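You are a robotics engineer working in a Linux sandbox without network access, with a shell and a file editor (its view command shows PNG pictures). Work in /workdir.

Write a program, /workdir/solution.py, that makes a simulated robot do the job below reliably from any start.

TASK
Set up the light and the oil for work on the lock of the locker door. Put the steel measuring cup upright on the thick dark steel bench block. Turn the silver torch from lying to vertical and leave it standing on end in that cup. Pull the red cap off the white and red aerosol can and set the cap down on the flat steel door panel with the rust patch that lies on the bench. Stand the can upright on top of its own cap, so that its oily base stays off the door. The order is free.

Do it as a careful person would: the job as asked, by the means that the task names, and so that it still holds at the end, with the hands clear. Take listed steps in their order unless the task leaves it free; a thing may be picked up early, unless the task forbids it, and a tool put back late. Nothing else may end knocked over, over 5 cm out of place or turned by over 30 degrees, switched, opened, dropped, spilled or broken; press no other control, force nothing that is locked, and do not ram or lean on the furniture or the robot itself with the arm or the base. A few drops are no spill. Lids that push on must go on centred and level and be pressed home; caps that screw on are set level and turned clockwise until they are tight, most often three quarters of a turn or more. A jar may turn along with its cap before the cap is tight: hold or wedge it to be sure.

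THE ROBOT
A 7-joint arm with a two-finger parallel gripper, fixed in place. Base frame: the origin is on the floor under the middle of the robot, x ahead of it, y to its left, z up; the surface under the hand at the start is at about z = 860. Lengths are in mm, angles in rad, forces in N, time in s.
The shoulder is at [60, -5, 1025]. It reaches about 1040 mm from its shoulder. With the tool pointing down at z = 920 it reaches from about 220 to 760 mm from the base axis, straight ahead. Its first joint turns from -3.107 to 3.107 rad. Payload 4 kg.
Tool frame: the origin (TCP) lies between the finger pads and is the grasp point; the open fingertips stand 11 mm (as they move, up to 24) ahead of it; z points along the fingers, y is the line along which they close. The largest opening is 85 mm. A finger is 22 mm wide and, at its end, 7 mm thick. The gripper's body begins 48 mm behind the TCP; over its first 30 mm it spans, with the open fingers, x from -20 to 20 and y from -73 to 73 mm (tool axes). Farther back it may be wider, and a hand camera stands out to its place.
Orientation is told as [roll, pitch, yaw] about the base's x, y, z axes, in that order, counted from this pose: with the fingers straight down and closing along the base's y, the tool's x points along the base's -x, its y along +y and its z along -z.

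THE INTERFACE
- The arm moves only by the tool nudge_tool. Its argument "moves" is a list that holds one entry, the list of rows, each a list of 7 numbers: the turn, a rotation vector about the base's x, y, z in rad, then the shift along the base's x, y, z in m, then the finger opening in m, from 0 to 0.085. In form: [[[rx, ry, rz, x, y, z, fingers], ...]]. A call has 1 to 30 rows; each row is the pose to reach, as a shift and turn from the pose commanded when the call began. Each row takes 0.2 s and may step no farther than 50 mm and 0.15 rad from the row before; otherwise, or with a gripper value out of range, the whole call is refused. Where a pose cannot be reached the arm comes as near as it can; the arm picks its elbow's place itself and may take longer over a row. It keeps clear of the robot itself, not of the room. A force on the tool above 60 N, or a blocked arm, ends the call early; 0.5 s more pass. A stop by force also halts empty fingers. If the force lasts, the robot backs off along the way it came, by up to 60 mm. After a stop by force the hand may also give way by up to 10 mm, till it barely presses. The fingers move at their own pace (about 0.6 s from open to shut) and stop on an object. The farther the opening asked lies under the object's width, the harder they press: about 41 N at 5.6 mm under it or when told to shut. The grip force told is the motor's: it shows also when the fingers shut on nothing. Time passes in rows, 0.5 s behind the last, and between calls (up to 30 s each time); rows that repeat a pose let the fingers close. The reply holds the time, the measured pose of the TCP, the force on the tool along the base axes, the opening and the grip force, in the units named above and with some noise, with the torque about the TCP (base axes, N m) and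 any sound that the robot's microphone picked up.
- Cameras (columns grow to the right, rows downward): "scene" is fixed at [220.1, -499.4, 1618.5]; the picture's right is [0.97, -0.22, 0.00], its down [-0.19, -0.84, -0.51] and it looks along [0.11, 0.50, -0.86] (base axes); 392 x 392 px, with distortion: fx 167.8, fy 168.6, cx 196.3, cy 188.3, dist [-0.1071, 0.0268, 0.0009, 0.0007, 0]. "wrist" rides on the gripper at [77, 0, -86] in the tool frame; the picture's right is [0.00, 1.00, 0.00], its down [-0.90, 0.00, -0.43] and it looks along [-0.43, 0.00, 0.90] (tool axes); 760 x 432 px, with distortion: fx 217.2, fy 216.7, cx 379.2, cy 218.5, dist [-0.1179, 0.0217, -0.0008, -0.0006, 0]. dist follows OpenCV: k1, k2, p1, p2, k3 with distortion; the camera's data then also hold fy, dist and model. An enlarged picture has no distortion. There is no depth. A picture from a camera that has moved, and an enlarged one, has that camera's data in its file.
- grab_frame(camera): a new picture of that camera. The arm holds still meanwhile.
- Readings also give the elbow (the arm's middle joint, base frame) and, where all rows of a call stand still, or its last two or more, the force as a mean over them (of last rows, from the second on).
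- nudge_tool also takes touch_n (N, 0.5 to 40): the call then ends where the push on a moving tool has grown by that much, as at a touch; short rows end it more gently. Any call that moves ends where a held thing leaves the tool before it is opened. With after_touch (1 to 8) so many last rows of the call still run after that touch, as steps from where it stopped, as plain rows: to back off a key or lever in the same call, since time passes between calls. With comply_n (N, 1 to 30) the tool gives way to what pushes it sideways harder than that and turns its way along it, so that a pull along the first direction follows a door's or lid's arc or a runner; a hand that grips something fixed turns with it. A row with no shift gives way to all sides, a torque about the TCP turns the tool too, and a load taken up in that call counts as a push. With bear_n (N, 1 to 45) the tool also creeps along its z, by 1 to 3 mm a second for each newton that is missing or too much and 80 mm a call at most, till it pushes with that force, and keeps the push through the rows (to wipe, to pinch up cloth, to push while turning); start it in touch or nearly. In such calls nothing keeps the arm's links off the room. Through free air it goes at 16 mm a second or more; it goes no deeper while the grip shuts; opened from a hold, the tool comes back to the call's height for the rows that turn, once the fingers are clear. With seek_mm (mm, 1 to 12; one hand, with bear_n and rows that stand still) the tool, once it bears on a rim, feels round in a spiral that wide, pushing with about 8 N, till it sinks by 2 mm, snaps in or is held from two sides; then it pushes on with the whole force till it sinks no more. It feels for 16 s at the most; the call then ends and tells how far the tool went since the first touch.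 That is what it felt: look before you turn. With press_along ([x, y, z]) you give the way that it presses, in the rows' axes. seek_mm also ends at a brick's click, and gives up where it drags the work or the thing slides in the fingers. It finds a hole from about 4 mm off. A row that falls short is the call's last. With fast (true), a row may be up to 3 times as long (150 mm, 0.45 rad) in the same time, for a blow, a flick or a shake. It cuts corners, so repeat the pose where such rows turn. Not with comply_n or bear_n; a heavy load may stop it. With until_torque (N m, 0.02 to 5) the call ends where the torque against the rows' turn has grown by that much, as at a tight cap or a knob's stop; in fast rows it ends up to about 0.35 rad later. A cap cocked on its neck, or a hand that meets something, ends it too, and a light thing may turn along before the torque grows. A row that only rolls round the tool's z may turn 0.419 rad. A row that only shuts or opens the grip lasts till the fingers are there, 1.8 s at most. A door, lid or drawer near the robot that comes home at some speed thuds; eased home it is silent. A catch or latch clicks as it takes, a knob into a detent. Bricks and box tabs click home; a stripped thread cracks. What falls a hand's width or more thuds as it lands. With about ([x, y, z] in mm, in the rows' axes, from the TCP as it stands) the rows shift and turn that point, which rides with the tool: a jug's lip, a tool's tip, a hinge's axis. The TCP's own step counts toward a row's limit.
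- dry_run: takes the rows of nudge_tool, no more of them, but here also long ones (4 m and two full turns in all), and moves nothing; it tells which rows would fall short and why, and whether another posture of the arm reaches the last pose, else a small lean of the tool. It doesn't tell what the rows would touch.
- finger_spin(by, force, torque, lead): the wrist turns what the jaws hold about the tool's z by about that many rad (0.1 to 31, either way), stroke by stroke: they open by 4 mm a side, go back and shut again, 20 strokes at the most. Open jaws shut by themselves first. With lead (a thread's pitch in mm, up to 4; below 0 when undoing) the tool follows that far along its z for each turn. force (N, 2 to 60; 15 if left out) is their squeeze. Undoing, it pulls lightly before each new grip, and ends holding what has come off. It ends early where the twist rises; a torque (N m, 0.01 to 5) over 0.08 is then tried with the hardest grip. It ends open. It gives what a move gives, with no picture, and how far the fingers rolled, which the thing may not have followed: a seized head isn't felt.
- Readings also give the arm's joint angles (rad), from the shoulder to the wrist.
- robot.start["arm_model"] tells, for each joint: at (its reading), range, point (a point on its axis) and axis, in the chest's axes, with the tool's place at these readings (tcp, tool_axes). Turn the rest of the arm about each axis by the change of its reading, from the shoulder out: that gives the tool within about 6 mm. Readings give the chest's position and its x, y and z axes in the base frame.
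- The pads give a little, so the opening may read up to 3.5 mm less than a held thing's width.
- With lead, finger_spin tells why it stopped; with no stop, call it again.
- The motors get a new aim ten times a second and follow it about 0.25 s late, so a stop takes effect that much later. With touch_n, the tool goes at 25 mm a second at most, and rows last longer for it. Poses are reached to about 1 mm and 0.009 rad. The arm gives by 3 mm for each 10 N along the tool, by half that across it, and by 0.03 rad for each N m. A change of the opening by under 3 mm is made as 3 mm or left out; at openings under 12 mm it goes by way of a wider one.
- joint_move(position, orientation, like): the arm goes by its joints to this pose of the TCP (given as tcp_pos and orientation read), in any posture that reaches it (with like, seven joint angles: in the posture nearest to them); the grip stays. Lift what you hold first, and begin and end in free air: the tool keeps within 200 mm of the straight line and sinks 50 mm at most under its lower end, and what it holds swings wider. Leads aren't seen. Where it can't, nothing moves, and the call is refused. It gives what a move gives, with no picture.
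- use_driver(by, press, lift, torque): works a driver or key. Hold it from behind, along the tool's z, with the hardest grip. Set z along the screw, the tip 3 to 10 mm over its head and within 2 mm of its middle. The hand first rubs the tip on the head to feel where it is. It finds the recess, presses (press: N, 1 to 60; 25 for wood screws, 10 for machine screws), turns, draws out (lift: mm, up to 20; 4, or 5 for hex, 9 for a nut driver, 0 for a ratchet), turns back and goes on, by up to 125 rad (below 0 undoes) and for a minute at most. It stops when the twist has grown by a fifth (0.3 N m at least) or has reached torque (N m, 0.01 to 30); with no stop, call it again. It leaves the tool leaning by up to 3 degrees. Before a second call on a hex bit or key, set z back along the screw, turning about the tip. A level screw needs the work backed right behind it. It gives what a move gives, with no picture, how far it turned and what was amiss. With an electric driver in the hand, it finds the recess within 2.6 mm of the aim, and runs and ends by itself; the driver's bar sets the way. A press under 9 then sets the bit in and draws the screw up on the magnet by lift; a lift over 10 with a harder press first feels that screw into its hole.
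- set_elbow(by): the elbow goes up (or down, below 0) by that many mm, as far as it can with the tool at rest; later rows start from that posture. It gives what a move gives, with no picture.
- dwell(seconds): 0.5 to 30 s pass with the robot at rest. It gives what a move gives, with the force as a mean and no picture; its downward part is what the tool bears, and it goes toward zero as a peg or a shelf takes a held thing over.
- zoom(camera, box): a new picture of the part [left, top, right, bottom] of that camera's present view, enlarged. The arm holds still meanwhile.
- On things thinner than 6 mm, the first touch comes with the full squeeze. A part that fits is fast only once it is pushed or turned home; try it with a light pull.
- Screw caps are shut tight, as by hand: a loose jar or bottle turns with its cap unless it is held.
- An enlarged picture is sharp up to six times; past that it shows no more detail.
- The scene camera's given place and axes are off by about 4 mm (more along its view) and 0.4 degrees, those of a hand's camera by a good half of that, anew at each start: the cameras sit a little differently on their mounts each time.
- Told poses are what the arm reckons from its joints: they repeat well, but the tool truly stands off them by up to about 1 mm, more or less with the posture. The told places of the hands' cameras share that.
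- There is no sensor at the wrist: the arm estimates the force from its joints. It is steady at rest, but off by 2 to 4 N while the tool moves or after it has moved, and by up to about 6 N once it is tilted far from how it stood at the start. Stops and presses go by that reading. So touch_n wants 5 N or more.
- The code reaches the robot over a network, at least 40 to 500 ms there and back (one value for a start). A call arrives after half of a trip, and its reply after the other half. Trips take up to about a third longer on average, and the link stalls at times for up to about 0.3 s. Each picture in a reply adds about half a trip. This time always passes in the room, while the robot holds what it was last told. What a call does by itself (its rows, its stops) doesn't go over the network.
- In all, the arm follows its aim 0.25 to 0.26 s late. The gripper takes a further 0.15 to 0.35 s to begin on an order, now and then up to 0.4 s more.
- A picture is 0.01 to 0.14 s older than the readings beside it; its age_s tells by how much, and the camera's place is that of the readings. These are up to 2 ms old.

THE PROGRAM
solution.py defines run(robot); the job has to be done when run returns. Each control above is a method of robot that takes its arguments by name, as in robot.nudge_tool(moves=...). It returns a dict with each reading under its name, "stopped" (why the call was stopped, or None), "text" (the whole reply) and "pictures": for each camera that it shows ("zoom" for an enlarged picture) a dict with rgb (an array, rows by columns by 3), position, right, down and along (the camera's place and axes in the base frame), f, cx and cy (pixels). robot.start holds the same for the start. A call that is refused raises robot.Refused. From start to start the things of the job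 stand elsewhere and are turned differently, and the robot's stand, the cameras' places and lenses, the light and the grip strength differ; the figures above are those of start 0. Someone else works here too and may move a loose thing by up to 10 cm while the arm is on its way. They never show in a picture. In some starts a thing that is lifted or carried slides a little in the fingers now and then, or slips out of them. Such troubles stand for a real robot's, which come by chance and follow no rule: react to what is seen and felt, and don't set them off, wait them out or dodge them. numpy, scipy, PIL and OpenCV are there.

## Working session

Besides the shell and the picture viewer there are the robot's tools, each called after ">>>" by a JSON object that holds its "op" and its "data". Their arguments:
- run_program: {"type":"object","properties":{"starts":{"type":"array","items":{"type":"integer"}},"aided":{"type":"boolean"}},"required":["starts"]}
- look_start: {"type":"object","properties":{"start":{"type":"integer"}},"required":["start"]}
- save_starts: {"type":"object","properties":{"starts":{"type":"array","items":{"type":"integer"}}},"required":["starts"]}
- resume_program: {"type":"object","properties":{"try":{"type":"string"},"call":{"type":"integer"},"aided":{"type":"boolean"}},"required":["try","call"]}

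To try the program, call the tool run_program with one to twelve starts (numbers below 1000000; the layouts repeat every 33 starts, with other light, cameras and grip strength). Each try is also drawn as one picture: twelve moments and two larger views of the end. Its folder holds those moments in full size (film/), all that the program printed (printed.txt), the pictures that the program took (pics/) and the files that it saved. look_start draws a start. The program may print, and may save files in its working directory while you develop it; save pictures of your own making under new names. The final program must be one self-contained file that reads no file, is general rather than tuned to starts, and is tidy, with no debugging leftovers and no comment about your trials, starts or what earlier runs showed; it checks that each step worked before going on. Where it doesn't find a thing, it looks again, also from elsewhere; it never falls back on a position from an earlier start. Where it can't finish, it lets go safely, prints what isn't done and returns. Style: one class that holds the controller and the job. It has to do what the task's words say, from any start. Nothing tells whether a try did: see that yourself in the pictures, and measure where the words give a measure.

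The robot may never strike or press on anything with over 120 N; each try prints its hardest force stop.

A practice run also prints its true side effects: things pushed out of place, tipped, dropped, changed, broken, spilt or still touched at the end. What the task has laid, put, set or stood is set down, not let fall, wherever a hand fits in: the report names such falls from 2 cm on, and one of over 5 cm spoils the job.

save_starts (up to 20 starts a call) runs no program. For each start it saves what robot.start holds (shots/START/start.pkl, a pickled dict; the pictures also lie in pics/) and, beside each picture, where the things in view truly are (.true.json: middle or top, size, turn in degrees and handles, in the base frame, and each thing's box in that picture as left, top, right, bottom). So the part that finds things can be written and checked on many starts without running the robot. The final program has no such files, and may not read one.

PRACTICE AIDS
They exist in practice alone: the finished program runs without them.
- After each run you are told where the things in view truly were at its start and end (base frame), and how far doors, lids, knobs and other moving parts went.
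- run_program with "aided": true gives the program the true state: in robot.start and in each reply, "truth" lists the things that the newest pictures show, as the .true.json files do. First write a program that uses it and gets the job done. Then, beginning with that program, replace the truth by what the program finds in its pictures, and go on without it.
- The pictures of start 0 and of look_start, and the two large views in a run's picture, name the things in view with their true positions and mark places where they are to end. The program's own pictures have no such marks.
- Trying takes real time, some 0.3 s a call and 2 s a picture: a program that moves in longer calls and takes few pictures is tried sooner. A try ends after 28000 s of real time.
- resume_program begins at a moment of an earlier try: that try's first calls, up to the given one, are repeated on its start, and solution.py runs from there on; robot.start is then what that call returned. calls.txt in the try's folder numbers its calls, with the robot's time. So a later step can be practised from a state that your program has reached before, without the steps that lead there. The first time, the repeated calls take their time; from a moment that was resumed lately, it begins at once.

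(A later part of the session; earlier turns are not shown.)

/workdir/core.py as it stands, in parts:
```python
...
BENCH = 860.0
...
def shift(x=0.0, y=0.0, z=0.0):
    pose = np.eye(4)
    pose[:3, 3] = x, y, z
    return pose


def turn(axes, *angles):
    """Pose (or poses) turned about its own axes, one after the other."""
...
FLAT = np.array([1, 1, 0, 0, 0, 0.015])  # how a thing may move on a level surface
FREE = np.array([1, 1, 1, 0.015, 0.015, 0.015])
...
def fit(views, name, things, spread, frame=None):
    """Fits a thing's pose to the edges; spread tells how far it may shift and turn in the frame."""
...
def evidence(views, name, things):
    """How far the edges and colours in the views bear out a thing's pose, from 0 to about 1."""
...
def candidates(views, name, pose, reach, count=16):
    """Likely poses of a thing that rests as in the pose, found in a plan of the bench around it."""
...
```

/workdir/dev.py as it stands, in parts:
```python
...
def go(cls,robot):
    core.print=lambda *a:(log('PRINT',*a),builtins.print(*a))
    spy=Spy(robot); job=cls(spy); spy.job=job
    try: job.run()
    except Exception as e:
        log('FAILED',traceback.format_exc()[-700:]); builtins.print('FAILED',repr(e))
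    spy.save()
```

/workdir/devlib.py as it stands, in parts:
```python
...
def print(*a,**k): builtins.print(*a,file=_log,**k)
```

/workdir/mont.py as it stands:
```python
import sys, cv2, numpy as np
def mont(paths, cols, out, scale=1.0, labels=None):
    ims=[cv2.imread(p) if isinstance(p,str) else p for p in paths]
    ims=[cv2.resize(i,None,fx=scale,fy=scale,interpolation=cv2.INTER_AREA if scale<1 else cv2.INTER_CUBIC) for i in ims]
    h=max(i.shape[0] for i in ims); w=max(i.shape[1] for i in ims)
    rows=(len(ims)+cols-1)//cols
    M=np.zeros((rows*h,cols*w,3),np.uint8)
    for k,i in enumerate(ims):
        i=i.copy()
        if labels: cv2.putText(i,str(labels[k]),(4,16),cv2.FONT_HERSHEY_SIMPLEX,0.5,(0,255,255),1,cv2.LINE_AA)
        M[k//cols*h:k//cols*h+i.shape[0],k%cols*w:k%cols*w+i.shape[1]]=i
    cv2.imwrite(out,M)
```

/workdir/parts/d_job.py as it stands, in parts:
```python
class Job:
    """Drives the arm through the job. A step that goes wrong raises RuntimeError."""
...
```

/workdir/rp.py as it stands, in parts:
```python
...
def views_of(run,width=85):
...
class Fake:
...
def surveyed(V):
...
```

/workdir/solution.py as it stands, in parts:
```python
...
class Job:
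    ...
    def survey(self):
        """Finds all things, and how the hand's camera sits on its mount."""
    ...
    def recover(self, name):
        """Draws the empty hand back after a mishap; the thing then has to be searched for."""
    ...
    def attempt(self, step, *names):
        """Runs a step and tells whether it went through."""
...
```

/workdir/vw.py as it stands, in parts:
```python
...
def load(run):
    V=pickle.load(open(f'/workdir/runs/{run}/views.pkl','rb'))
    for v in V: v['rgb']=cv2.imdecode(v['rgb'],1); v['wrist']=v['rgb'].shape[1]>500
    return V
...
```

>>> {"op": "run_program", "data": {"starts": [2059,2060,2061,2062,2063,2064,2065,2066,2067,2068,2069,2070]}}

```text
start 2059: the program ran to its end; ended at 539 s after 221 calls; force stops 0; side effects: thinning cup tipped; picture: runs/052_start2059/film.png
truly, at the start (base frame, mm): measuring cup middle [562.0, 192.0, 886.0], turned -90.0 degrees; steel bench block middle [121.0, 568.0, 885.0], turned 86.0 degrees; torch middle [689.0, -37.0, 882.0], turned 53.0 degrees; penetrating oil can middle [378.0, 261.0, 941.0], turned 25.0 degrees; locker box door panel middle [466.0, 574.0, 870.0], turned -47.0 degrees; lid middle [378.0, 261.0, 1013.0], turned 25.0 degrees
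truly, at the end (base frame, mm): measuring cup middle [71.0, 599.0, 917.0], turned -166.0 degrees; steel bench block middle [121.0, 568.0, 885.0], turned 86.0 degrees; torch middle [304.0, 408.0, 879.0], turned 116.0 degrees; penetrating oil can middle [490.0, 549.0, 1006.0], turned 78.0 degrees; locker box door panel middle [466.0, 574.0, 870.0], turned -47.0 degrees; lid middle [490.0, 549.0, 903.0], turned 21.0 degrees; locker box door stop middle [619.0, 630.0, 985.0], turned to 40.0 degrees (shut -45.0, open 60.0); spare locker key middle [562.0, 371.0, 862.0], turned 25.0 degrees; left fixing tab middle [709.0, 666.0, 1125.0], turned to 50.0 degrees (shut 0.0, open 60.0); hinge screw middle [651.0, 348.0, 865.0], turned -105.0 degrees; screw tray middle [661.0, 308.0, 869.0], turned -45.0 degrees; locker box hinge middle [805.0, 444.0, 985.0], turned to 0.0 degrees (shut 0.0, open 95.0); right fixing tab middle [871.0, 504.0, 1125.0], turned to 50.0 degrees (shut 0.0, open 60.0); steel locker box middle [805.0, 595.0, 987.0], turned -45.0 degrees; screwdriver middle [787.0, 213.0, 872.0], turned 35.0 degrees
truly, parts that move: middle bench drawer slides from 0 (shut) to 320 (open) mm: 0 at the start, 0 to 0 on the way, 0 at the end; left bench drawer slides from 0 (shut) to 320 (open) mm: 0 at the start, 0 to 0 on the way, 0 at the end; locker box door stop turns from -45 (shut) to 60 (open) degrees: 40 at the start, 40 to 40 on the way, 40 at the end; locker box hinge turns from 0 (shut) to 95 (open) degrees: 0 at the start, 0 to 0 on the way, 0 at the end; right fixing tab turns from 0 (shut) to 60 (open) degrees: 50 at the start, 50 to 50 on the way, 50 at the end; locker box door lock barrel turns from 0 (shut) to 360 (open) degrees: -0 at the start, -0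 to -0 on the way, 0 at the end; right bench drawer slides from 0 (shut) to 320 (open) mm: 0 at the start, 0 to 0 on the way, 0 at the end; bent end of the strip turns from 0 (shut) to 60 (open) degrees: 35 at the start, 35 to 35 on the way, 35 at the end
move: the torch has left the fingers
move: the cup has moved
move: the torch has left the fingers
move: the torch has left the fingers
move: the torch needs a new grip
move: the torch has left the fingers
Not done: the torch does not stand on the cup.

start 2060: the program ran to its end; ended at 277 s after 151 calls; force stops 0; side effects: none; picture: runs/052_start2060/film.png
truly, at the start (base frame, mm): measuring cup middle [593.0, 157.0, 886.0], turned -57.0 degrees; steel bench block middle [269.0, 327.0, 885.0], turned -124.0 degrees; torch middle [798.0, -141.0, 882.0], turned 123.0 degrees; penetrating oil can middle [344.0, 204.0, 941.0], turned -23.0 degrees; locker box door panel middle [466.0, 574.0, 870.0], turned -47.0 degrees; lid middle [344.0, 204.0, 1013.0], turned -23.0 degrees
truly, at the end (base frame, mm): measuring cup middle [306.0, 347.0, 936.0], turned 28.0 degrees; steel bench block middle [269.0, 327.0, 885.0], turned -124.0 degrees; torch middle [269.0, 329.0, 997.0], turned 175.0 degrees; penetrating oil can middle [487.0, 551.0, 1006.0], turned -65.0 degrees; locker box door panel middle [466.0, 574.0, 870.0], turned -47.0 degrees; lid middle [487.0, 551.0, 903.0], turned -16.0 degrees; locker box door stop middle [619.0, 630.0, 985.0], turned to 40.0 degrees (shut -45.0, open 60.0); left fixing tab middle [709.0, 667.0, 1125.0], turned to 50.0 degrees (shut 0.0, open 60.0); spare locker key middle [562.0, 371.0, 862.0], turned 25.0 degrees; locker box hinge middle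 [805.0, 445.0, 985.0], turned to 0.0 degrees (shut 0.0, open 95.0); screw tray middle [661.0, 308.0, 869.0], turned -45.0 degrees; right fixing tab middle [871.0, 504.0, 1125.0], turned to 50.0 degrees (shut 0.0, open 60.0); steel locker box middle [804.0, 596.0, 987.0], turned -45.0 degrees; screwdriver middle [787.0, 213.0, 872.0], turned 35.0 degrees
truly, parts that move: middle bench drawer slides from 0 (shut) to 320 (open) mm: 0 at the start, 0 to 0 on the way, 0 at the end; left bench drawer slides from 0 (shut) to 320 (open) mm: 0 at the start, 0 to 0 on the way, 0 at the end; locker box door stop turns from -45 (shut) to 60 (open) degrees: 40 at the start, 40 to 40 on the way, 40 at the end; locker box hinge turns from 0 (shut) to 95 (open) degrees: 0 at the start, 0 to 0 on the way, 0 at the end; locker box door lock barrel turns from 0 (shut) to 360 (open) degrees: -0 at the start, -0 to -0 on the way, 0 at the end; right fixing tab turns from 0 (shut) to 60 (open) degrees: 50 at the start, 50 to 50 on the way, 50 at the end; left fixing tab turns from 0 (shut) to 60 (open) degrees: 50 at the start, 50 to 50 on the way, 50 at the end; right bench drawer slides from 0 (shut) to 320 (open) mm: 0 at the start, 0 to 0 on the way, 0 at the end
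move: the torch has left the fingers
move: the torch has left the fingers

start 2061: the program ran to its end; ended at 268 s after 125 calls; force stops 0; side effects: none; picture: runs/052_start2061/film.png
truly, at the start (base frame, mm): measuring cup middle [366.0, 184.0, 886.0], turned 129.0 degrees; steel bench block middle [236.0, 352.0, 885.0], turned 145.0 degrees; torch middle [743.0, -21.0, 882.0], turned -139.0 degrees; penetrating oil can middle [448.0, 324.0, 941.0], turned 113.0 degrees; locker box door panel middle [431.0, 609.0, 870.0], turned -47.0 degrees; lid middle [448.0, 324.0, 1013.0], turned 113.0 degrees
truly, at the end (base frame, mm): measuring cup middle [234.0, 396.0, 936.0], turned 93.0 degrees; steel bench block middle [236.0, 352.0, 885.0], turned 145.0 degrees; torch middle [237.0, 353.0, 997.0], turned 144.0 degrees; penetrating oil can middle [411.0, 589.0, 1006.0], turned 168.0 degrees; locker box door panel middle [431.0, 609.0, 870.0], turned -47.0 degrees; lid middle [410.0, 589.0, 903.0], turned 137.0 degrees; locker box door stop middle [584.0, 665.0, 985.0], turned to 40.0 degrees (shut -45.0, open 60.0); spare locker key middle [527.0, 407.0, 862.0], turned 25.0 degrees; left fixing tab middle [673.0, 702.0, 1125.0], turned to 50.0 degrees (shut 0.0, open 60.0); locker box hinge middle [770.0, 480.0, 985.0], turned to 0.0 degrees (shut 0.0, open 95.0); screw tray middle [626.0, 343.0, 869.0], turned -45.0 degrees; right fixing tab middle [836.0, 539.0, 1125.0], turned to 50.0 degrees (shut 0.0, open 60.0); steel locker box middle [769.0, 631.0, 987.0], turned -45.0 degrees
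truly, parts that move: locker box hinge turns from 0 (shut) to 95 (open) degrees: 0 at the start, 0 to 0 on the way, 0 at the end; locker box door stop turns from -45 (shut) to 60 (open) degrees: 40 at the start, 40 to 40 on the way, 40 at the end; right fixing tab turns from 0 (shut) to 60 (open) degrees: 50 at the start, 50 to 50 on the way, 50 at the end; locker box door lock barrel turns from 0 (shut) to 360 (open) degrees: -0 at the start, -0 to -0 on the way, 0 at the end; left bench drawer slides from 0 (shut) to 320 (open) mm: 0 at the start, 0 to 0 on the way, 0 at the end; left fixing tab turns from 0 (shut) to 60 (open) degrees: 50 at the start, 50 to 50 on the way, 50 at the end; bent end of the strip turns from 0 (shut) to 60 (open) degrees: 35 at the start, 35 to 35 on the way, 35 at the end; right bench drawer slides from 0 (shut) to 320 (open) mm: 0 at the start, 0 to 0 on the way, 0 at the end

start 2062: the program ran to its end; ended at 236 s after 126 calls; force stops 0; side effects: none; picture: runs/052_start2062/film.png
truly, at the start (base frame, mm): measuring cup middle [522.0, 175.0, 886.0], turned 43.0 degrees; steel bench block middle [203.0, 452.0, 885.0], turned -29.0 degrees; torch middle [703.0, 42.0, 882.0], turned -31.0 degrees; penetrating oil can middle [365.0, 232.0, 941.0], turned 0.0 degrees; locker box door panel middle [431.0, 609.0, 870.0], turned -47.0 degrees; lid middle [365.0, 232.0, 1013.0], turned 0.0 degrees
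truly, at the end (base frame, mm): measuring cup middle [205.0, 493.0, 936.0], turned 87.0 degrees; steel bench block middle [203.0, 452.0, 885.0], turned -29.0 degrees; torch middle [203.0, 449.0, 997.0], turned 134.0 degrees; penetrating oil can middle [412.0, 589.0, 1006.0], turned 61.0 degrees; locker box door panel middle [431.0, 609.0, 870.0], turned -47.0 degrees; lid middle [408.0, 589.0, 903.0], turned 31.0 degrees; locker box door stop middle [584.0, 665.0, 985.0], turned to 40.0 degrees (shut -45.0, open 60.0); spare locker key middle [527.0, 407.0, 862.0], turned 25.0 degrees; left fixing tab middle [673.0, 702.0, 1125.0], turned to 50.0 degrees (shut 0.0, open 60.0); locker box hinge middle [770.0, 480.0, 985.0], turned to 0.0 degrees (shut 0.0, open 95.0); screw tray middle [626.0, 343.0, 869.0], turned -45.0 degrees; right fixing tab middle [836.0, 539.0, 1125.0], turned to 50.0 degrees (shut 0.0, open 60.0); steel locker box middle [769.0, 631.0, 987.0], turned -45.0 degrees
truly, parts that move: middle bench drawer slides from 0 (shut) to 320 (open) mm: 0 at the start, 0 to 0 on the way, 0 at the end; left bench drawer slides from 0 (shut) to 320 (open) mm: 0 at the start, 0 to 0 on the way, 0 at the end; locker box door stop turns from -45 (shut) to 60 (open) degrees: 40 at the start, 40 to 40 on the way, 40 at the end; left fixing tab turns from 0 (shut) to 60 (open) degrees: 50 at the start, 50 to 50 on the way, 50 at the end; locker box hinge turns from 0 (shut) to 95 (open) degrees: 0 at the start, 0 to 0 on the way, 0 at the end; locker box door lock barrel turns from 0 (shut) to 360 (open) degrees: -0 at the start, -0 to -0 on the way, 0 at the end; right bench drawer slides from 0 (shut) to 320 (open) mm: 0 at the start, 0 to 0 on the way, 0 at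 the end; bent end of the strip turns from 0 (shut) to 60 (open) degrees: 35 at the start, 35 to 35 on the way, 35 at the end

start 2063: the program ran to its end; ended at 195 s after 114 calls; force stops 0; side effects: none; picture: runs/052_start2063/film.png
truly, at the start (base frame, mm): measuring cup middle [517.0, 97.0, 886.0], turned 77.0 degrees; steel bench block middle [121.0, 441.0, 885.0], turned -38.0 degrees; torch middle [744.0, -203.0, 882.0], turned -176.0 degrees; penetrating oil can middle [361.0, 367.0, 941.0], turned -177.0 degrees; locker box door panel middle [466.0, 504.0, 870.0], turned -47.0 degrees; lid middle [361.0, 367.0, 1013.0], turned -177.0 degrees
truly, at the end (base frame, mm): measuring cup middle [116.0, 483.0, 936.0], turned 96.0 degrees; steel bench block middle [121.0, 441.0, 885.0], turned -38.0 degrees; torch middle [120.0, 440.0, 997.0], turned 163.0 degrees; penetrating oil can middle [465.0, 503.0, 1006.0], turned 156.0 degrees; locker box door panel middle [466.0, 504.0, 870.0], turned -47.0 degrees; lid middle [465.0, 503.0, 903.0], turned 171.0 degrees; locker box door stop middle [619.0, 559.0, 985.0], turned to 40.0 degrees (shut -45.0, open 60.0); left fixing tab middle [709.0, 596.0, 1125.0], turned to 50.0 degrees (shut 0.0, open 60.0); spare locker key middle [562.0, 301.0, 862.0], turned 25.0 degrees; locker box hinge middle [805.0, 374.0, 985.0], turned to 0.0 degrees (shut 0.0, open 95.0); screw tray middle [661.0, 237.0, 869.0], turned -45.0 degrees; right fixing tab middle [871.0, 433.0, 1125.0], turned to 50.0 degrees (shut 0.0, open 60.0); steel locker box middle [804.0, 525.0, 987.0], turned -45.0 degrees
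truly, parts that move: locker box door stop turns from -45 (shut) to 60 (open) degrees: 40 at the start, 40 to 40 on the way, 40 at the end; left fixing tab turns from 0 (shut) to 60 (open) degrees: 50 at the start, 50 to 50 on the way, 50 at the end; left bench drawer slides from 0 (shut) to 320 (open) mm: 0 at the start, 0 to 0 on the way, 0 at the end; locker box door lock barrel turns from 0 (shut) to 360 (open) degrees: -0 at the start, -0 to -0 on the way, -0 at the end; locker box hinge turns from 0 (shut) to 95 (open) degrees: 0 at the start, 0 to 0 on the way, 0 at the end; middle bench drawer slides from 0 (shut) to 320 (open) mm: 0 at the start, 0 to 0 on the way, 0 at the end; right fixing tab turns from 0 (shut) to 60 (open) degrees: 50 at the start, 50 to 50 on the way, 50 at the end; bent end of the strip turns from 0 (shut) to 60 (open) degrees: 35 at the start, 35 to 35 on the way, 35 at the end

start 2064: the program ran to its end; ended at 203 s after 116 calls; force stops 0; side effects: none; picture: runs/052_start2064/film.png
truly, at the start (base frame, mm): measuring cup middle [412.0, 269.0, 886.0], turned 145.0 degrees; steel bench block middle [83.0, 573.0, 885.0], turned 50.0 degrees; torch middle [735.0, -69.0, 882.0], turned -77.0 degrees; penetrating oil can middle [508.0, 383.0, 941.0], turned 23.0 degrees; locker box door panel middle [466.0, 645.0, 870.0], turned -47.0 degrees; lid middle [508.0, 383.0, 1013.0], turned 23.0 degrees
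truly, at the end (base frame, mm): measuring cup middle [76.0, 615.0, 936.0], turned 100.0 degrees; steel bench block middle [83.0, 573.0, 885.0], turned 50.0 degrees; torch middle [84.0, 574.0, 997.0], turned 153.0 degrees; penetrating oil can middle [486.0, 563.0, 1006.0], turned 64.0 degrees; locker box door panel middle [466.0, 645.0, 870.0], turned -47.0 degrees; lid middle [484.0, 563.0, 903.0], turned 52.0 degrees; spare locker key middle [562.0, 442.0, 862.0], turned 25.0 degrees; hinge screw middle [618.0, 391.0, 865.0], turned -25.0 degrees; hinge screw middle [651.0, 419.0, 865.0], turned -105.0 degrees; locker box door stop middle [619.0, 701.0, 985.0], turned to 40.0 degrees (shut -45.0, open 60.0); screw tray middle [661.0, 379.0, 869.0], turned -45.0 degrees; locker box hinge middle [805.0, 516.0, 985.0], turned to 0.0 degrees (shut 0.0, open 95.0); left fixing tab middle [709.0, 737.0, 1125.0], turned to 50.0 degrees (shut 0.0, open 60.0); right fixing tab middle [871.0, 575.0, 1125.0], turned to 50.0 degrees (shut 0.0, open 60.0); steel locker box middle [804.0, 666.0, 987.0], turned -45.0 degrees; screwdriver middle [787.0, 284.0, 872.0], turned 35.0 degrees
truly, parts that move: locker box hinge turns from 0 (shut) to 95 (open) degrees: 0 at the start, 0 to 0 on the way, 0 at the end; locker box door stop turns from -45 (shut) to 60 (open) degrees: 40 at the start, 40 to 40 on the way, 40 at the end; middle bench drawer slides from 0 (shut) to 320 (open) mm: 0 at the start, 0 to 0 on the way, 0 at the end; left fixing tab turns from 0 (shut) to 60 (open) degrees: 50 at the start, 50 to 50 on the way, 50 at the end; right fixing tab turns from 0 (shut) to 60 (open) degrees: 50 at the start, 50 to 50 on the way, 50 at the end; locker box door lock barrel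 turns from 0 (shut) to 360 (open) degrees: -0 at the start, -0 to -0 on the way, 0 at the end; left bench drawer slides from 0 (shut) to 320 (open) mm: 0 at the start, 0 to 0 on the way, 0 at the end; vice jaw slides from 0 (shut) to 80 (open) mm: 0 at the start, 0 to 0 on the way, 0 at the end

start 2065: the program ran to its end; ended at 295 s after 160 calls; force stops 0; side effects: none; picture: runs/052_start2065/film.png
truly, at the start (base frame, mm): measuring cup middle [393.0, 121.0, 886.0], turned 60.0 degrees; steel bench block middle [125.0, 385.0, 885.0], turned 161.0 degrees; torch middle [677.0, -163.0, 882.0], turned -10.0 degrees; penetrating oil can middle [361.0, 317.0, 941.0], turned -151.0 degrees; locker box door panel middle [395.0, 574.0, 870.0], turned -47.0 degrees; lid middle [361.0, 317.0, 1013.0], turned -151.0 degrees
truly, at the end (base frame, mm): measuring cup middle [110.0, 424.0, 936.0], turned 109.0 degrees; steel bench block middle [125.0, 385.0, 885.0], turned 161.0 degrees; torch middle [113.0, 385.0, 997.0], turned 21.0 degrees; penetrating oil can middle [396.0, 572.0, 1006.0], turned -94.0 degrees; locker box door panel middle [395.0, 574.0, 870.0], turned -47.0 degrees; lid middle [395.0, 573.0, 903.0], turned -137.0 degrees; locker box door stop middle [548.0, 630.0, 985.0], turned to 40.0 degrees (shut -45.0, open 60.0); left fixing tab middle [638.0, 666.0, 1125.0], turned to 50.0 degrees (shut 0.0, open 60.0); spare locker key middle [491.0, 371.0, 862.0], turned 25.0 degrees; locker box hinge middle [734.0, 444.0, 985.0], turned to 0.0 degrees (shut 0.0, open 95.0); screw tray middle [590.0, 308.0, 869.0], turned -45.0 degrees; right fixing tab middle [801.0, 504.0, 1125.0], turned to 50.0 degrees (shut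 0.0, open 60.0); steel locker box middle [734.0, 595.0, 987.0], turned -45.0 degrees
truly, parts that move: locker box door stop turns from -45 (shut) to 60 (open) degrees: 40 at the start, 40 to 40 on the way, 40 at the end; left fixing tab turns from 0 (shut) to 60 (open) degrees: 50 at the start, 50 to 50 on the way, 50 at the end; locker box hinge turns from 0 (shut) to 95 (open) degrees: 0 at the start, 0 to 0 on the way, 0 at the end; locker box door lock barrel turns from 0 (shut) to 360 (open) degrees: -0 at the start, -0 to -0 on the way, -0 at the end; right fixing tab turns from 0 (shut) to 60 (open) degrees: 50 at the start, 50 to 50 on the way, 50 at the end; vice jaw slides from 0 (shut) to 80 (open) mm: 0 at the start, 0 to 0 on the way, 0 at the end; vice screw bar turns from 0 (shut) to 200 (open) degrees: 0 at the start, 0 to 0 on the way, 0 at the end; bent end of the strip turns from 0 (shut) to 60 (open) degrees: 35 at the start, 35 to 35 on the way, 35 at the end
move: the torch has left the fingers
move: the torch has left the fingers

start 2066: the program ran to its end; ended at 266 s after 138 calls; force stops 0; side effects: none; picture: runs/052_start2066/film.png
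truly, at the start (base frame, mm): measuring cup middle [403.0, 166.0, 886.0], turned 103.0 degrees; steel bench block middle [86.0, 532.0, 885.0], turned 35.0 degrees; torch middle [610.0, 67.0, 882.0], turned -28.0 degrees; penetrating oil can middle [298.0, 497.0, 941.0], turned -86.0 degrees; locker box door panel middle [431.0, 609.0, 870.0], turned -47.0 degrees; lid middle [298.0, 497.0, 1013.0], turned -86.0 degrees
truly, at the end (base frame, mm): measuring cup middle [76.0, 574.0, 936.0], turned 102.0 degrees; steel bench block middle [86.0, 532.0, 885.0], turned 35.0 degrees; torch middle [77.0, 533.0, 997.0], turned 9.0 degrees; penetrating oil can middle [409.0, 590.0, 1006.0], turned -116.0 degrees; locker box door panel middle [431.0, 609.0, 870.0], turned -47.0 degrees; lid middle [409.0, 590.0, 903.0], turned -103.0 degrees; locker box door stop middle [584.0, 665.0, 985.0], turned to 40.0 degrees (shut -45.0, open 60.0); spare locker key middle [527.0, 407.0, 862.0], turned 25.0 degrees; left fixing tab middle [673.0, 702.0, 1125.0], turned to 50.0 degrees (shut 0.0, open 60.0); locker box hinge middle [770.0, 480.0, 985.0], turned to 0.0 degrees (shut 0.0, open 95.0); screw tray middle [626.0, 343.0, 869.0], turned -45.0 degrees; right fixing tab middle [836.0, 539.0, 1125.0], turned to 50.0 degrees (shut 0.0, open 60.0); steel locker box middle [769.0, 631.0, 987.0], turned -45.0 degrees
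truly, parts that move: locker box door stop turns from -45 (shut) to 60 (open) degrees: 40 at the start, 40 to 40 on the way, 40 at the end; left bench drawer slides from 0 (shut) to 320 (open) mm: 0 at the start, 0 to 0 on the way, 0 at the end; left fixing tab turns from 0 (shut) to 60 (open) degrees: 50 at the start, 50 to 50 on the way, 50 at the end; locker box door lock barrel turns from 0 (shut) to 360 (open) degrees: -0 at the start, -0 to -0 on the way, 0 at the end; locker box hinge turns from 0 (shut) to 95 (open) degrees: 0 at the start, 0 to 0 on the way, 0 at the end; right fixing tab turns from 0 (shut) to 60 (open) degrees: 50 at the start, 50 to 50 on the way, 50 at the end
move: the torch has left the fingers

start 2067: the program ran to its end; ended at 261 s after 134 calls; force stops 0; side effects: none; picture: runs/052_start2067/film.png
truly, at the start (base frame, mm): measuring cup middle [345.0, 223.0, 886.0], turned -45.0 degrees; steel bench block middle [199.0, 444.0, 885.0], turned -40.0 degrees; torch middle [557.0, 23.0, 882.0], turned -97.0 degrees; penetrating oil can middle [484.0, 160.0, 941.0], turned -66.0 degrees; locker box door panel middle [430.0, 539.0, 870.0], turned -47.0 degrees; lid middle [484.0, 160.0, 1013.0], turned -66.0 degrees; spare locker key middle [527.0, 336.0, 862.0], turned 25.0 degrees
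truly, at the end (base frame, mm): measuring cup middle [223.0, 479.0, 936.0], turned 57.0 degrees; steel bench block middle [199.0, 444.0, 885.0], turned -40.0 degrees; torch middle [200.0, 443.0, 997.0], turned 138.0 degrees; penetrating oil can middle [431.0, 538.0, 1006.0], turned 9.0 degrees; locker box door panel middle [430.0, 539.0, 870.0], turned -47.0 degrees; lid middle [430.0, 539.0, 903.0], turned -52.0 degrees; locker box door stop middle [583.0, 595.0, 985.0], turned to 40.0 degrees (shut -45.0, open 60.0); left fixing tab middle [673.0, 631.0, 1125.0], turned to 50.0 degrees (shut 0.0, open 60.0); spare locker key middle [527.0, 336.0, 862.0], turned 25.0 degrees; locker box hinge middle [770.0, 409.0, 985.0], turned to 0.0 degrees (shut 0.0, open 95.0); screw tray middle [626.0, 272.0, 869.0], turned -45.0 degrees; right fixing tab middle [836.0, 469.0, 1125.0], turned to 50.0 degrees (shut 0.0, open 60.0); steel locker box middle [769.0, 560.0, 987.0], turned -45.0 degrees
truly, parts that move: locker box hinge turns from 0 (shut) to 95 (open) degrees: 0 at the start, 0 to 0 on the way, 0 at the end; middle bench drawer slides from 0 (shut) to 320 (open) mm: 0 at the start, 0 to 0 on the way, 0 at the end; locker box door stop turns from -45 (shut) to 60 (open) degrees: 40 at the start, 40 to 40 on the way, 40 at the end; left fixing tab turns from 0 (shut) to 60 (open) degrees: 50 at the start, 50 to 50 on the way, 50 at the end; locker box door lock barrel turns from 0 (shut) to 360 (open) degrees: -0 at the start, -0 to -0 on the way, 0 at the end; right fixing tab turns from 0 (shut) to 60 (open) degrees: 50 at the start, 50 to 50 on the way, 50 at the end

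start 2068: the program ran to its end; ended at 247 s after 136 calls; force stops 0; side effects: none; picture: runs/052_start2068/film.png
truly, at the start (base frame, mm): measuring cup middle [541.0, 78.0, 886.0], turned -112.0 degrees; steel bench block middle [240.0, 315.0, 885.0], turned 112.0 degrees; torch middle [674.0, -64.0, 882.0], turned -33.0 degrees; penetrating oil can middle [413.0, 267.0, 941.0], turned -40.0 degrees; locker box door panel middle [395.0, 574.0, 870.0], turned -47.0 degrees; lid middle [413.0, 267.0, 1013.0], turned -40.0 degrees
truly, at the end (base frame, mm): measuring cup middle [278.0, 336.0, 936.0], turned 31.0 degrees; steel bench block middle [240.0, 315.0, 885.0], turned 112.0 degrees; torch middle [241.0, 315.0, 997.0], turned 142.0 degrees; penetrating oil can middle [395.0, 573.0, 1006.0], turned 19.0 degrees; locker box door panel middle [395.0, 574.0, 870.0], turned -47.0 degrees; lid middle [395.0, 574.0, 903.0], turned -27.0 degrees; locker box door stop middle [548.0, 630.0, 985.0], turned to 40.0 degrees (shut -45.0, open 60.0); left fixing tab middle [638.0, 666.0, 1125.0], turned to 50.0 degrees (shut 0.0, open 60.0); spare locker key middle [491.0, 371.0, 862.0], turned 25.0 degrees; locker box hinge middle [734.0, 444.0, 985.0], turned to 0.0 degrees (shut 0.0, open 95.0); screw tray middle [590.0, 308.0, 869.0], turned -45.0 degrees; right fixing tab middle [801.0, 504.0, 1125.0], turned to 50.0 degrees (shut 0.0, open 60.0); steel locker box middle [734.0, 595.0, 987.0], turned -45.0 degrees
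truly, parts that move: locker box hinge turns from 0 (shut) to 95 (open) degrees: 0 at the start, 0 to 0 on the way, 0 at the end; locker box door stop turns from -45 (shut) to 60 (open) degrees: 40 at the start, 40 to 40 on the way, 40 at the end; middle bench drawer slides from 0 (shut) to 320 (open) mm: 0 at the start, 0 to 0 on the way, 0 at the end; left bench drawer slides from 0 (shut) to 320 (open) mm: 0 at the start, 0 to 0 on the way, 0 at the end; locker box door lock barrel turns from 0 (shut) to 360 (open) degrees: -0 at the start, -0 to -0 on the way, 0 at the end; left fixing tab turns from 0 (shut) to 60 (open) degrees: 50 at the start, 50 to 50 on the way, 50 at the end; right fixing tab turns from 0 (shut) to 60 (open) degrees: 50 at the start, 50 to 50 on the way, 50 at the end; right bench drawer slides from 0 (shut) to 320 (open) mm: 0 at the start, 0 to 0 on the way, 0 at the end
move: the torch has left the fingers

start 2069: the program ran to its end; ended at 751 s after 444 calls; force stops 0; side effects: none; picture: runs/052_start2069/film.png
truly, at the start (base frame, mm): measuring cup middle [460.0, 148.0, 886.0], turned 30.0 degrees; steel bench block middle [62.0, 519.0, 885.0], turned -70.0 degrees; torch middle [575.0, -41.0, 882.0], turned 116.0 degrees; penetrating oil can middle [274.0, 248.0, 941.0], turned 69.0 degrees; locker box door panel middle [395.0, 574.0, 870.0], turned -47.0 degrees; lid middle [274.0, 248.0, 1013.0], turned 69.0 degrees; spare locker key middle [491.0, 371.0, 862.0], turned 25.0 degrees
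truly, at the end (base frame, mm): measuring cup middle [61.0, 561.0, 936.0], turned 91.0 degrees; steel bench block middle [62.0, 519.0, 885.0], turned -70.0 degrees; torch middle [63.0, 518.0, 997.0], turned 140.0 degrees; penetrating oil can middle [394.0, 576.0, 1006.0], turned 134.0 degrees; locker box door panel middle [395.0, 574.0, 870.0], turned -47.0 degrees; lid middle [394.0, 576.0, 903.0], turned 75.0 degrees; locker box door stop middle [548.0, 630.0, 985.0], turned to 40.0 degrees (shut -45.0, open 60.0); left fixing tab middle [638.0, 667.0, 1125.0], turned to 50.0 degrees (shut 0.0, open 60.0); spare locker key middle [491.0, 371.0, 862.0], turned 25.0 degrees; locker box hinge middle [734.0, 445.0, 985.0], turned to 0.0 degrees (shut 0.0, open 95.0); screw tray middle [590.0, 308.0, 869.0], turned -45.0 degrees; right fixing tab middle [801.0, 504.0, 1125.0], turned to 50.0 degrees (shut 0.0, open 60.0); steel locker box middle [734.0, 596.0, 987.0], turned -45.0 degrees
truly, parts that move: locker box door stop turns from -45 (shut) to 60 (open) degrees: 40 at the start, 40 to 40 on the way, 40 at the end; left fixing tab turns from 0 (shut) to 60 (open) degrees: 50 at the start, 50 to 50 on the way, 50 at the end; locker box hinge turns from 0 (shut) to 95 (open) degrees: 0 at the start, 0 to 0 on the way, 0 at the end; locker box door lock barrel turns from 0 (shut) to 360 (open) degrees: -0 at the start, -0 to -0 on the way, 0 at the end; right fixing tab turns from 0 (shut) to 60 (open) degrees: 50 at the start, 50 to 50 on the way, 50 at the end
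move: the cap does not come off
move: the cap does not come off
move: the cap does not come off
move: the cap does not come off
move: the torch has left the fingers
move: the torch has left the fingers

start 2070: the program ran to its end; ended at 213 s after 117 calls; force stops 0; side effects: none; picture: runs/052_start2070/film.png
truly, at the start (base frame, mm): measuring cup middle [492.0, 110.0, 886.0], turned -57.0 degrees; steel bench block middle [172.0, 460.0, 885.0], turned -49.0 degrees; torch middle [716.0, -90.0, 882.0], turned -73.0 degrees; penetrating oil can middle [337.0, 350.0, 941.0], turned -106.0 degrees; locker box door panel middle [430.0, 610.0, 870.0], turned -47.0 degrees; lid middle [337.0, 350.0, 1013.0], turned -106.0 degrees; spare locker key middle [527.0, 407.0, 862.0], turned 25.0 degrees
truly, at the end (base frame, mm): measuring cup middle [190.0, 494.0, 936.0], turned 61.0 degrees; steel bench block middle [172.0, 460.0, 885.0], turned -49.0 degrees; torch middle [168.0, 458.0, 997.0], turned 138.0 degrees; penetrating oil can middle [411.0, 589.0, 1006.0], turned -141.0 degrees; locker box door panel middle [430.0, 610.0, 870.0], turned -47.0 degrees; lid middle [411.0, 590.0, 903.0], turned -110.0 degrees; locker box door stop middle [583.0, 665.0, 985.0], turned to 40.0 degrees (shut -45.0, open 60.0); spare locker key middle [527.0, 407.0, 862.0], turned 25.0 degrees; left fixing tab middle [673.0, 702.0, 1125.0], turned to 50.0 degrees (shut 0.0, open 60.0); locker box hinge middle [770.0, 480.0, 985.0], turned to 0.0 degrees (shut 0.0, open 95.0); screw tray middle [626.0, 343.0, 869.0], turned -45.0 degrees; right fixing tab middle [836.0, 539.0, 1125.0], turned to 50.0 degrees (shut 0.0, open 60.0); steel locker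 box middle [769.0, 631.0, 987.0], turned -45.0 degrees
truly, parts that move: locker box door stop turns from -45 (shut) to 60 (open) degrees: 40 at the start, 40 to 40 on the way, 40 at the end; locker box door lock barrel turns from 0 (shut) to 360 (open) degrees: -0 at the start, -0 to -0 on the way, -0 at the end; left fixing tab turns from 0 (shut) to 60 (open) degrees: 50 at the start, 50 to 50 on the way, 50 at the end; locker box hinge turns from 0 (shut) to 95 (open) degrees: 0 at the start, 0 to 0 on the way, 0 at the end; right fixing tab turns from 0 (shut) to 60 (open) degrees: 50 at the start, 50 to 50 on the way, 50 at the end; vice jaw slides from 0 (shut) to 80 (open) mm: 0 at the start, 0 to 0 on the way, 0 at the end; bent end of the strip turns from 0 (shut) to 60 (open) degrees: 35 at the start, 35 to 35 on the way, 35 at the end; vice screw bar turns from 0 (shut) to 200 (open) degrees: 0 at the start, 0 to 0 on the way, 0 at the end
```

View /workdir/runs/052_start2059/film.png

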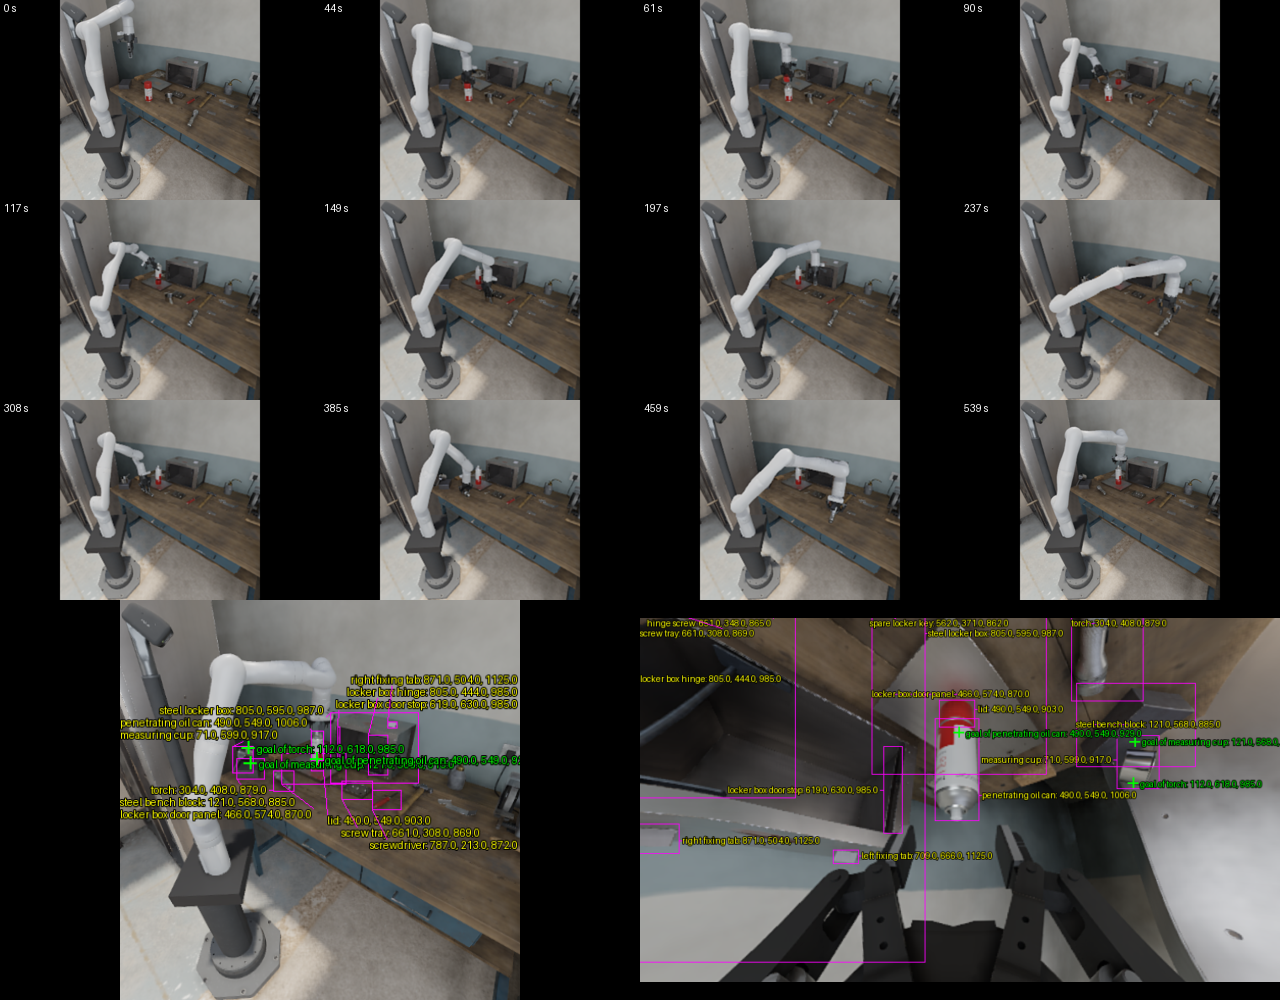

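```bash
cd /workdir && python3 -c "
from mont import mont; import glob
F=sorted(glob.glob('runs/052_start2059/pics/*_zoom.png')); F=[f for f in F if int(f[-12:-9])>=122]; print(len(F))
mont(F,7,'/tmp/a.png',0.3,[f[-12:-9] for f in F])"
```

```text
42
```

View /tmp/a.png

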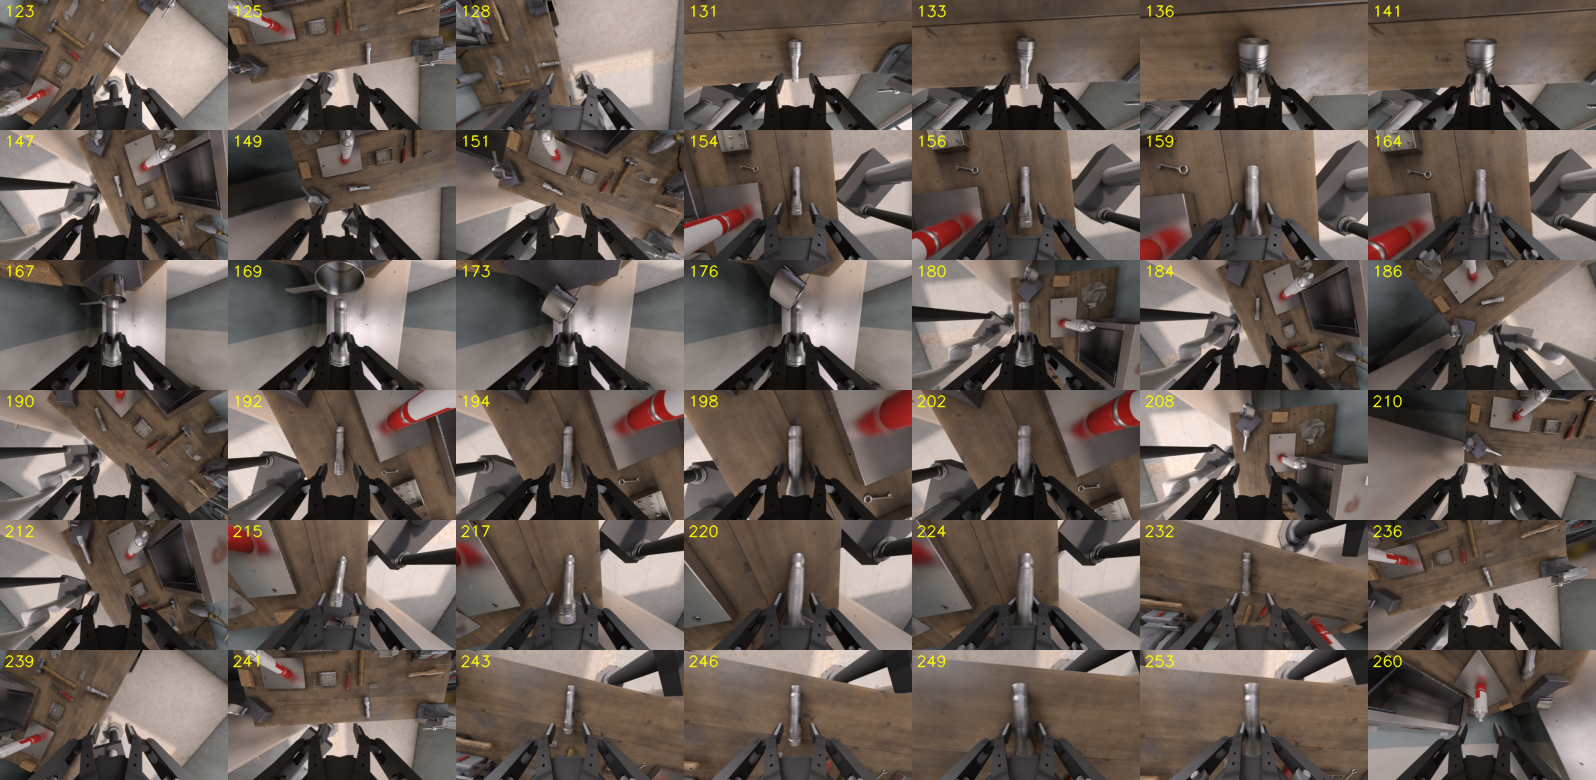

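```bash
cd /workdir && cat > rp18.py <<'E'
from rp import *
import rp,pickle
_g=glob.glob; KS=(167,169,173,176,180,184,186,190,208,210,212)
rp.glob.glob=lambda p:[f for f in sorted(_g(p)) if int(f.split('/')[-1][:3])<=13 or int(f.split('/')[-1][:3]) in KS]
V=views_of('052_start2059',58); job,views=surveyed(V); T=job.things
T['cap']=shift(490,549,880); T['can']=T['cap']@shift(z=46); job.capped=False; T['cup']=shift(121,568,910)@turn('Z',1.5)
pickle.dump((T,{k:V[k] for k in KS}),open('c59.pkl','wb'))
from mont import mont
mont([np.ascontiguousarray(V[k]['rgb'][:280,230:530,::-1]) for k in KS[:4]],4,'/tmp/a.png',1,KS)
E
python3 rp18.py; cp /tmp/c54.pkl /tmp/c14.pkl . ; cat > rp19.py <<'E'
from rp import *
import pickle,time
for f,sets in (('c59.pkl',[(180,184,186),(208,210,212)]),('c54.pkl',[(259,261,263),(268,270,272)])):
    T,V=pickle.load(open(f,'rb')); job=Job(Fake()); job.things=T; job.capped=False
    for ks in sets:
        views=[V[k] for k in ks]; print(f,ks)
        for h in (0,20,50):
          for t in (0,0.6,0.85):
            rest=shift(35,0,h)@turn('Y',t)@shift(-35); out=[]
            for like,st in candidates(views,'cup',shift(*T['cup'][:2,3],BENCH)@rest,350)[:4]:
                p=fit(views,'cup',{**T,'cup':st},4*(FREE if t else FLAT)); out.append((evidence(views,'cup',{**T,'cup':p}),like,p))
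            e,l,p=max(out,key=lambda o:o[0]); print('  h',h,'t',t,'%.2f like %.2f'%(e,l),(p@[43.5,0,26,1])[:3].round(),'base',p[:3,3].round(),'tilt %.2f'%np.arccos(min(p[2,2],1)),p[2,:2].round(2))
E
python3 rp19.py
```

```text
c59.pkl (180, 184, 186)
  h 0 t 0 0.21 like 0.46 [466. 838. 886.] base [439. 803. 860.] tilt 0.00 [0. 0.]
  h 0 t 0.6 0.10 like 0.41 [144. 548. 876.] base [131. 500. 881.] tilt 0.65 [-0.6  -0.04]
  h 0 t 0.85 0.36 like 0.42 [459. 828. 876.] base [429. 789. 891.] tilt 0.83 [-0.74 -0.02]
  h 20 t 0 0.19 like 0.47 [457. 821. 906.] base [430. 788. 880.] tilt 0.00 [0. 0.]
  h 20 t 0.6 0.11 like 0.42 [439. 780. 895.] base [411. 738. 892.] tilt 0.48 [-0.46 -0.02]
  h 20 t 0.85 0.32 like 0.44 [452. 813. 893.] base [422. 775. 907.] tilt 0.82 [-0.73 -0.03]
  h 50 t 0 0.15 like 0.42 [442. 790. 936.] base [413. 757. 910.] tilt 0.00 [0. 0.]
  h 50 t 0.6 0.14 like 0.40 [482. 729. 926.] base [448. 767. 927.] tilt 0.56 [-0.53  0.01]
  h 50 t 0.85 0.22 like 0.45 [436. 787. 926.] base [406. 747. 938.] tilt 0.76 [-0.69 -0.  ]
c59.pkl (208, 210, 212)
  h 0 t 0 0.22 like 0.63 [179. 464. 886.] base [155. 500. 860.] tilt 0.00 [0. 0.]
  h 0 t 0.6 0.23 like 0.38 [ 54. 598. 880.] base [100. 620. 883.] tilt 0.59 [-0.56 -0.01]
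  h 0 t 0.85 0.36 like 0.40 [461. 830. 872.] base [433. 792. 890.] tilt 0.91 [-0.79 -0.02]
  h 20 t 0 0.19 like 0.60 [175. 479. 906.] base [153. 517. 880.] tilt 0.00 [0. 0.]
  h 20 t 0.6 0.17 like 0.39 [181. 453. 901.] base [151. 493. 897.] tilt 0.47 [-0.45 -0.04]
  h 20 t 0.85 0.35 like 0.43 [455. 814. 891.] base [426. 777. 908.] tilt 0.89 [-0.77 -0.  ]
  h 50 t 0 0.14 like 0.40 [455. 805. 936.] base [430. 769. 910.] tilt 0.00 [0. 0.]
  h 50 t 0.6 0.15 like 0.41 [501. 761. 923.] base [456. 783. 923.] tilt 0.55 [-0.52  0.06]
  h 50 t 0.85 0.29 like 0.47 [447. 794. 920.] base [418. 755. 936.] tilt 0.86 [-0.76 -0.02]
c54.pkl (259, 261, 263)
  h 0 t 0 0.48 like 0.50 [ 419. -269.  886.] base [ 456. -246.  860.] tilt 0.00 [0. 0.]
  h 0 t 0.6 0.27 like 0.40 [ 458. -234.  873.] base [ 429. -276.  874.] tilt 0.56 [-0.53  0.06]
  h 0 t 0.85 0.69 like 0.47 [ 433. -258.  876.] base [ 475. -230.  881.] tilt 0.65 [-0.6  -0.09]
  h 20 t 0 0.41 like 0.46 [ 412. -274.  906.] base [ 450. -252.  880.] tilt 0.00 [0. 0.]
  h 20 t 0.6 0.20 like 0.41 [ 711. -203.  897.] base [ 697. -252.  901.] tilt 0.62 [-0.58 -0.03]
  h 20 t 0.85 0.27 like 0.44 [ 456. -247.  884.] base [ 427. -282.  907.] tilt 1.02 [-0.85 -0.04]
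  h 50 t 0 0.22 like 0.44 [ 727. -241.  936.] base [ 699. -207.  910.] tilt 0.00 [0. 0.]
  h 50 t 0.6 0.16 like 0.41 [ 702. -206.  936.] base [ 683. -253.  938.] tilt 0.58 [-0.54 -0.07]
  h 50 t 0.85 0.21 like 0.48 [ 690. -219.  921.] base [ 705. -177.  942.] tilt 0.99 [-0.83  0.03]
c54.pkl (268, 270, 272)
  h 0 t 0 0.45 like 0.57 [ 416. -271.  886.] base [ 454. -249.  860.] tilt 0.00 [0. 0.]
  h 0 t 0.6 0.60 like 0.48 [ 437. -265.  876.] base [ 473. -230.  881.] tilt 0.62 [-0.58  0.01]
  h 0 t 0.85 0.71 like 0.53 [ 433. -258.  876.] base [ 474. -229.  881.] tilt 0.65 [-0.6 -0.1]
  h 20 t 0 0.44 like 0.54 [ 416. -280.  906.] base [ 450. -252.  880.] tilt 0.00 [0. 0.]
  h 20 t 0.6 0.35 like 0.39 [ 452. -221.  899.] base [ 444. -271.  895.] tilt 0.46 [-0.44  0.06]
  h 20 t 0.85 0.28 like 0.53 [ 421. -272.  901.] base [ 458. -243.  918.] tilt 0.89 [-0.78 -0.05]
  h 50 t 0 0.28 like 0.41 [ 412. -287.  936.] base [ 443. -257.  910.] tilt 0.00 [0. 0.]
  h 50 t 0.6 0.18 like 0.30 [819.  67. 939.] base [771.  51. 940.] tilt 0.56 [-0.53 -0.04]
  h 50 t 0.85 0.34 like 0.38 [ 449. -233.  921.] base [ 440. -280.  938.] tilt 0.87 [-0.76  0.02]cp: cannot stat '/tmp/c14.pkl': No such file or directory
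```

View /tmp/a.png

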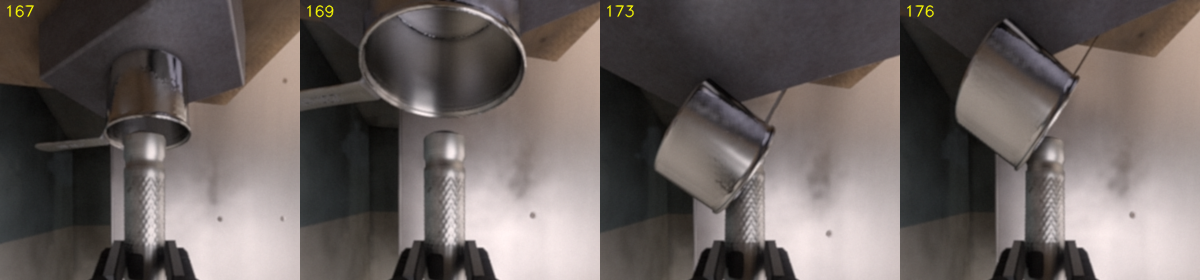

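```bash
cd /workdir && cat > capsol.py <<'E'
# practice only: the cap alone
import sys; sys.path.insert(0,'/workdir')
from dev import *
class Cap(Logged):
    def run(s):
        s.survey(); s.homes=dict(s.things)
        for _ in range(2):
            if s.attempt(s.take,'cap'): break
            s.recover('cap')
def run(robot): go(Cap,robot)
E
cp capsol.py solution.py
```

```text
(no output)
```

>>> {"op": "run_program", "data": {"starts": [2069], "aided": true}}

```text
start 2069: the program ran to its end; ended at 52 s after 28 calls; force stops 0; side effects: lubricant can/cap is still touched; picture: runs/053_start2069/film.png
truly, at the start (base frame, mm): measuring cup middle [460.0, 148.0, 886.0], turned 30.0 degrees; steel bench block middle [62.0, 519.0, 885.0], turned -70.0 degrees; torch middle [575.0, -41.0, 882.0], turned 116.0 degrees; penetrating oil can middle [274.0, 248.0, 941.0], turned 69.0 degrees; locker box door panel middle [395.0, 574.0, 870.0], turned -47.0 degrees; lid middle [274.0, 248.0, 1013.0], turned 69.0 degrees; spare locker key middle [491.0, 371.0, 862.0], turned 25.0 degrees
truly, at the end (base frame, mm): measuring cup middle [460.0, 148.0, 886.0], turned 30.0 degrees; steel bench block middle [62.0, 519.0, 885.0], turned -70.0 degrees; torch middle [575.0, -41.0, 882.0], turned 116.0 degrees; penetrating oil can middle [274.0, 248.0, 941.0], turned 69.0 degrees; locker box door panel middle [395.0, 574.0, 870.0], turned -47.0 degrees; lid middle [274.0, 247.0, 1075.0], turned 69.0 degrees; spare locker key middle [491.0, 371.0, 862.0], turned 25.0 degrees; hinge screw middle [548.0, 320.0, 865.0], turned -25.0 degrees; hinge screw middle [574.0, 294.0, 865.0], turned 15.0 degrees; hinge screw middle [580.0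, 349.0, 865.0], turned -105.0 degrees; screw tray middle [590.0, 308.0, 869.0], turned -45.0 degrees; hinge screw middle [605.0, 278.0, 865.0], turned -155.0 degrees; hinge screw middle [599.0, 322.0, 865.0], turned 55.0 degrees; hinge screw middle [633.0, 295.0, 865.0], turned 125.0 degrees
truly, parts that move: locker box door stop turns from -45 (shut) to 60 (open) degrees: 40 at the start, 40 to 40 on the way, 40 at the end; left fixing tab turns from 0 (shut) to 60 (open) degrees: 50 at the start, 50 to 50 on the way, 50 at the end
```

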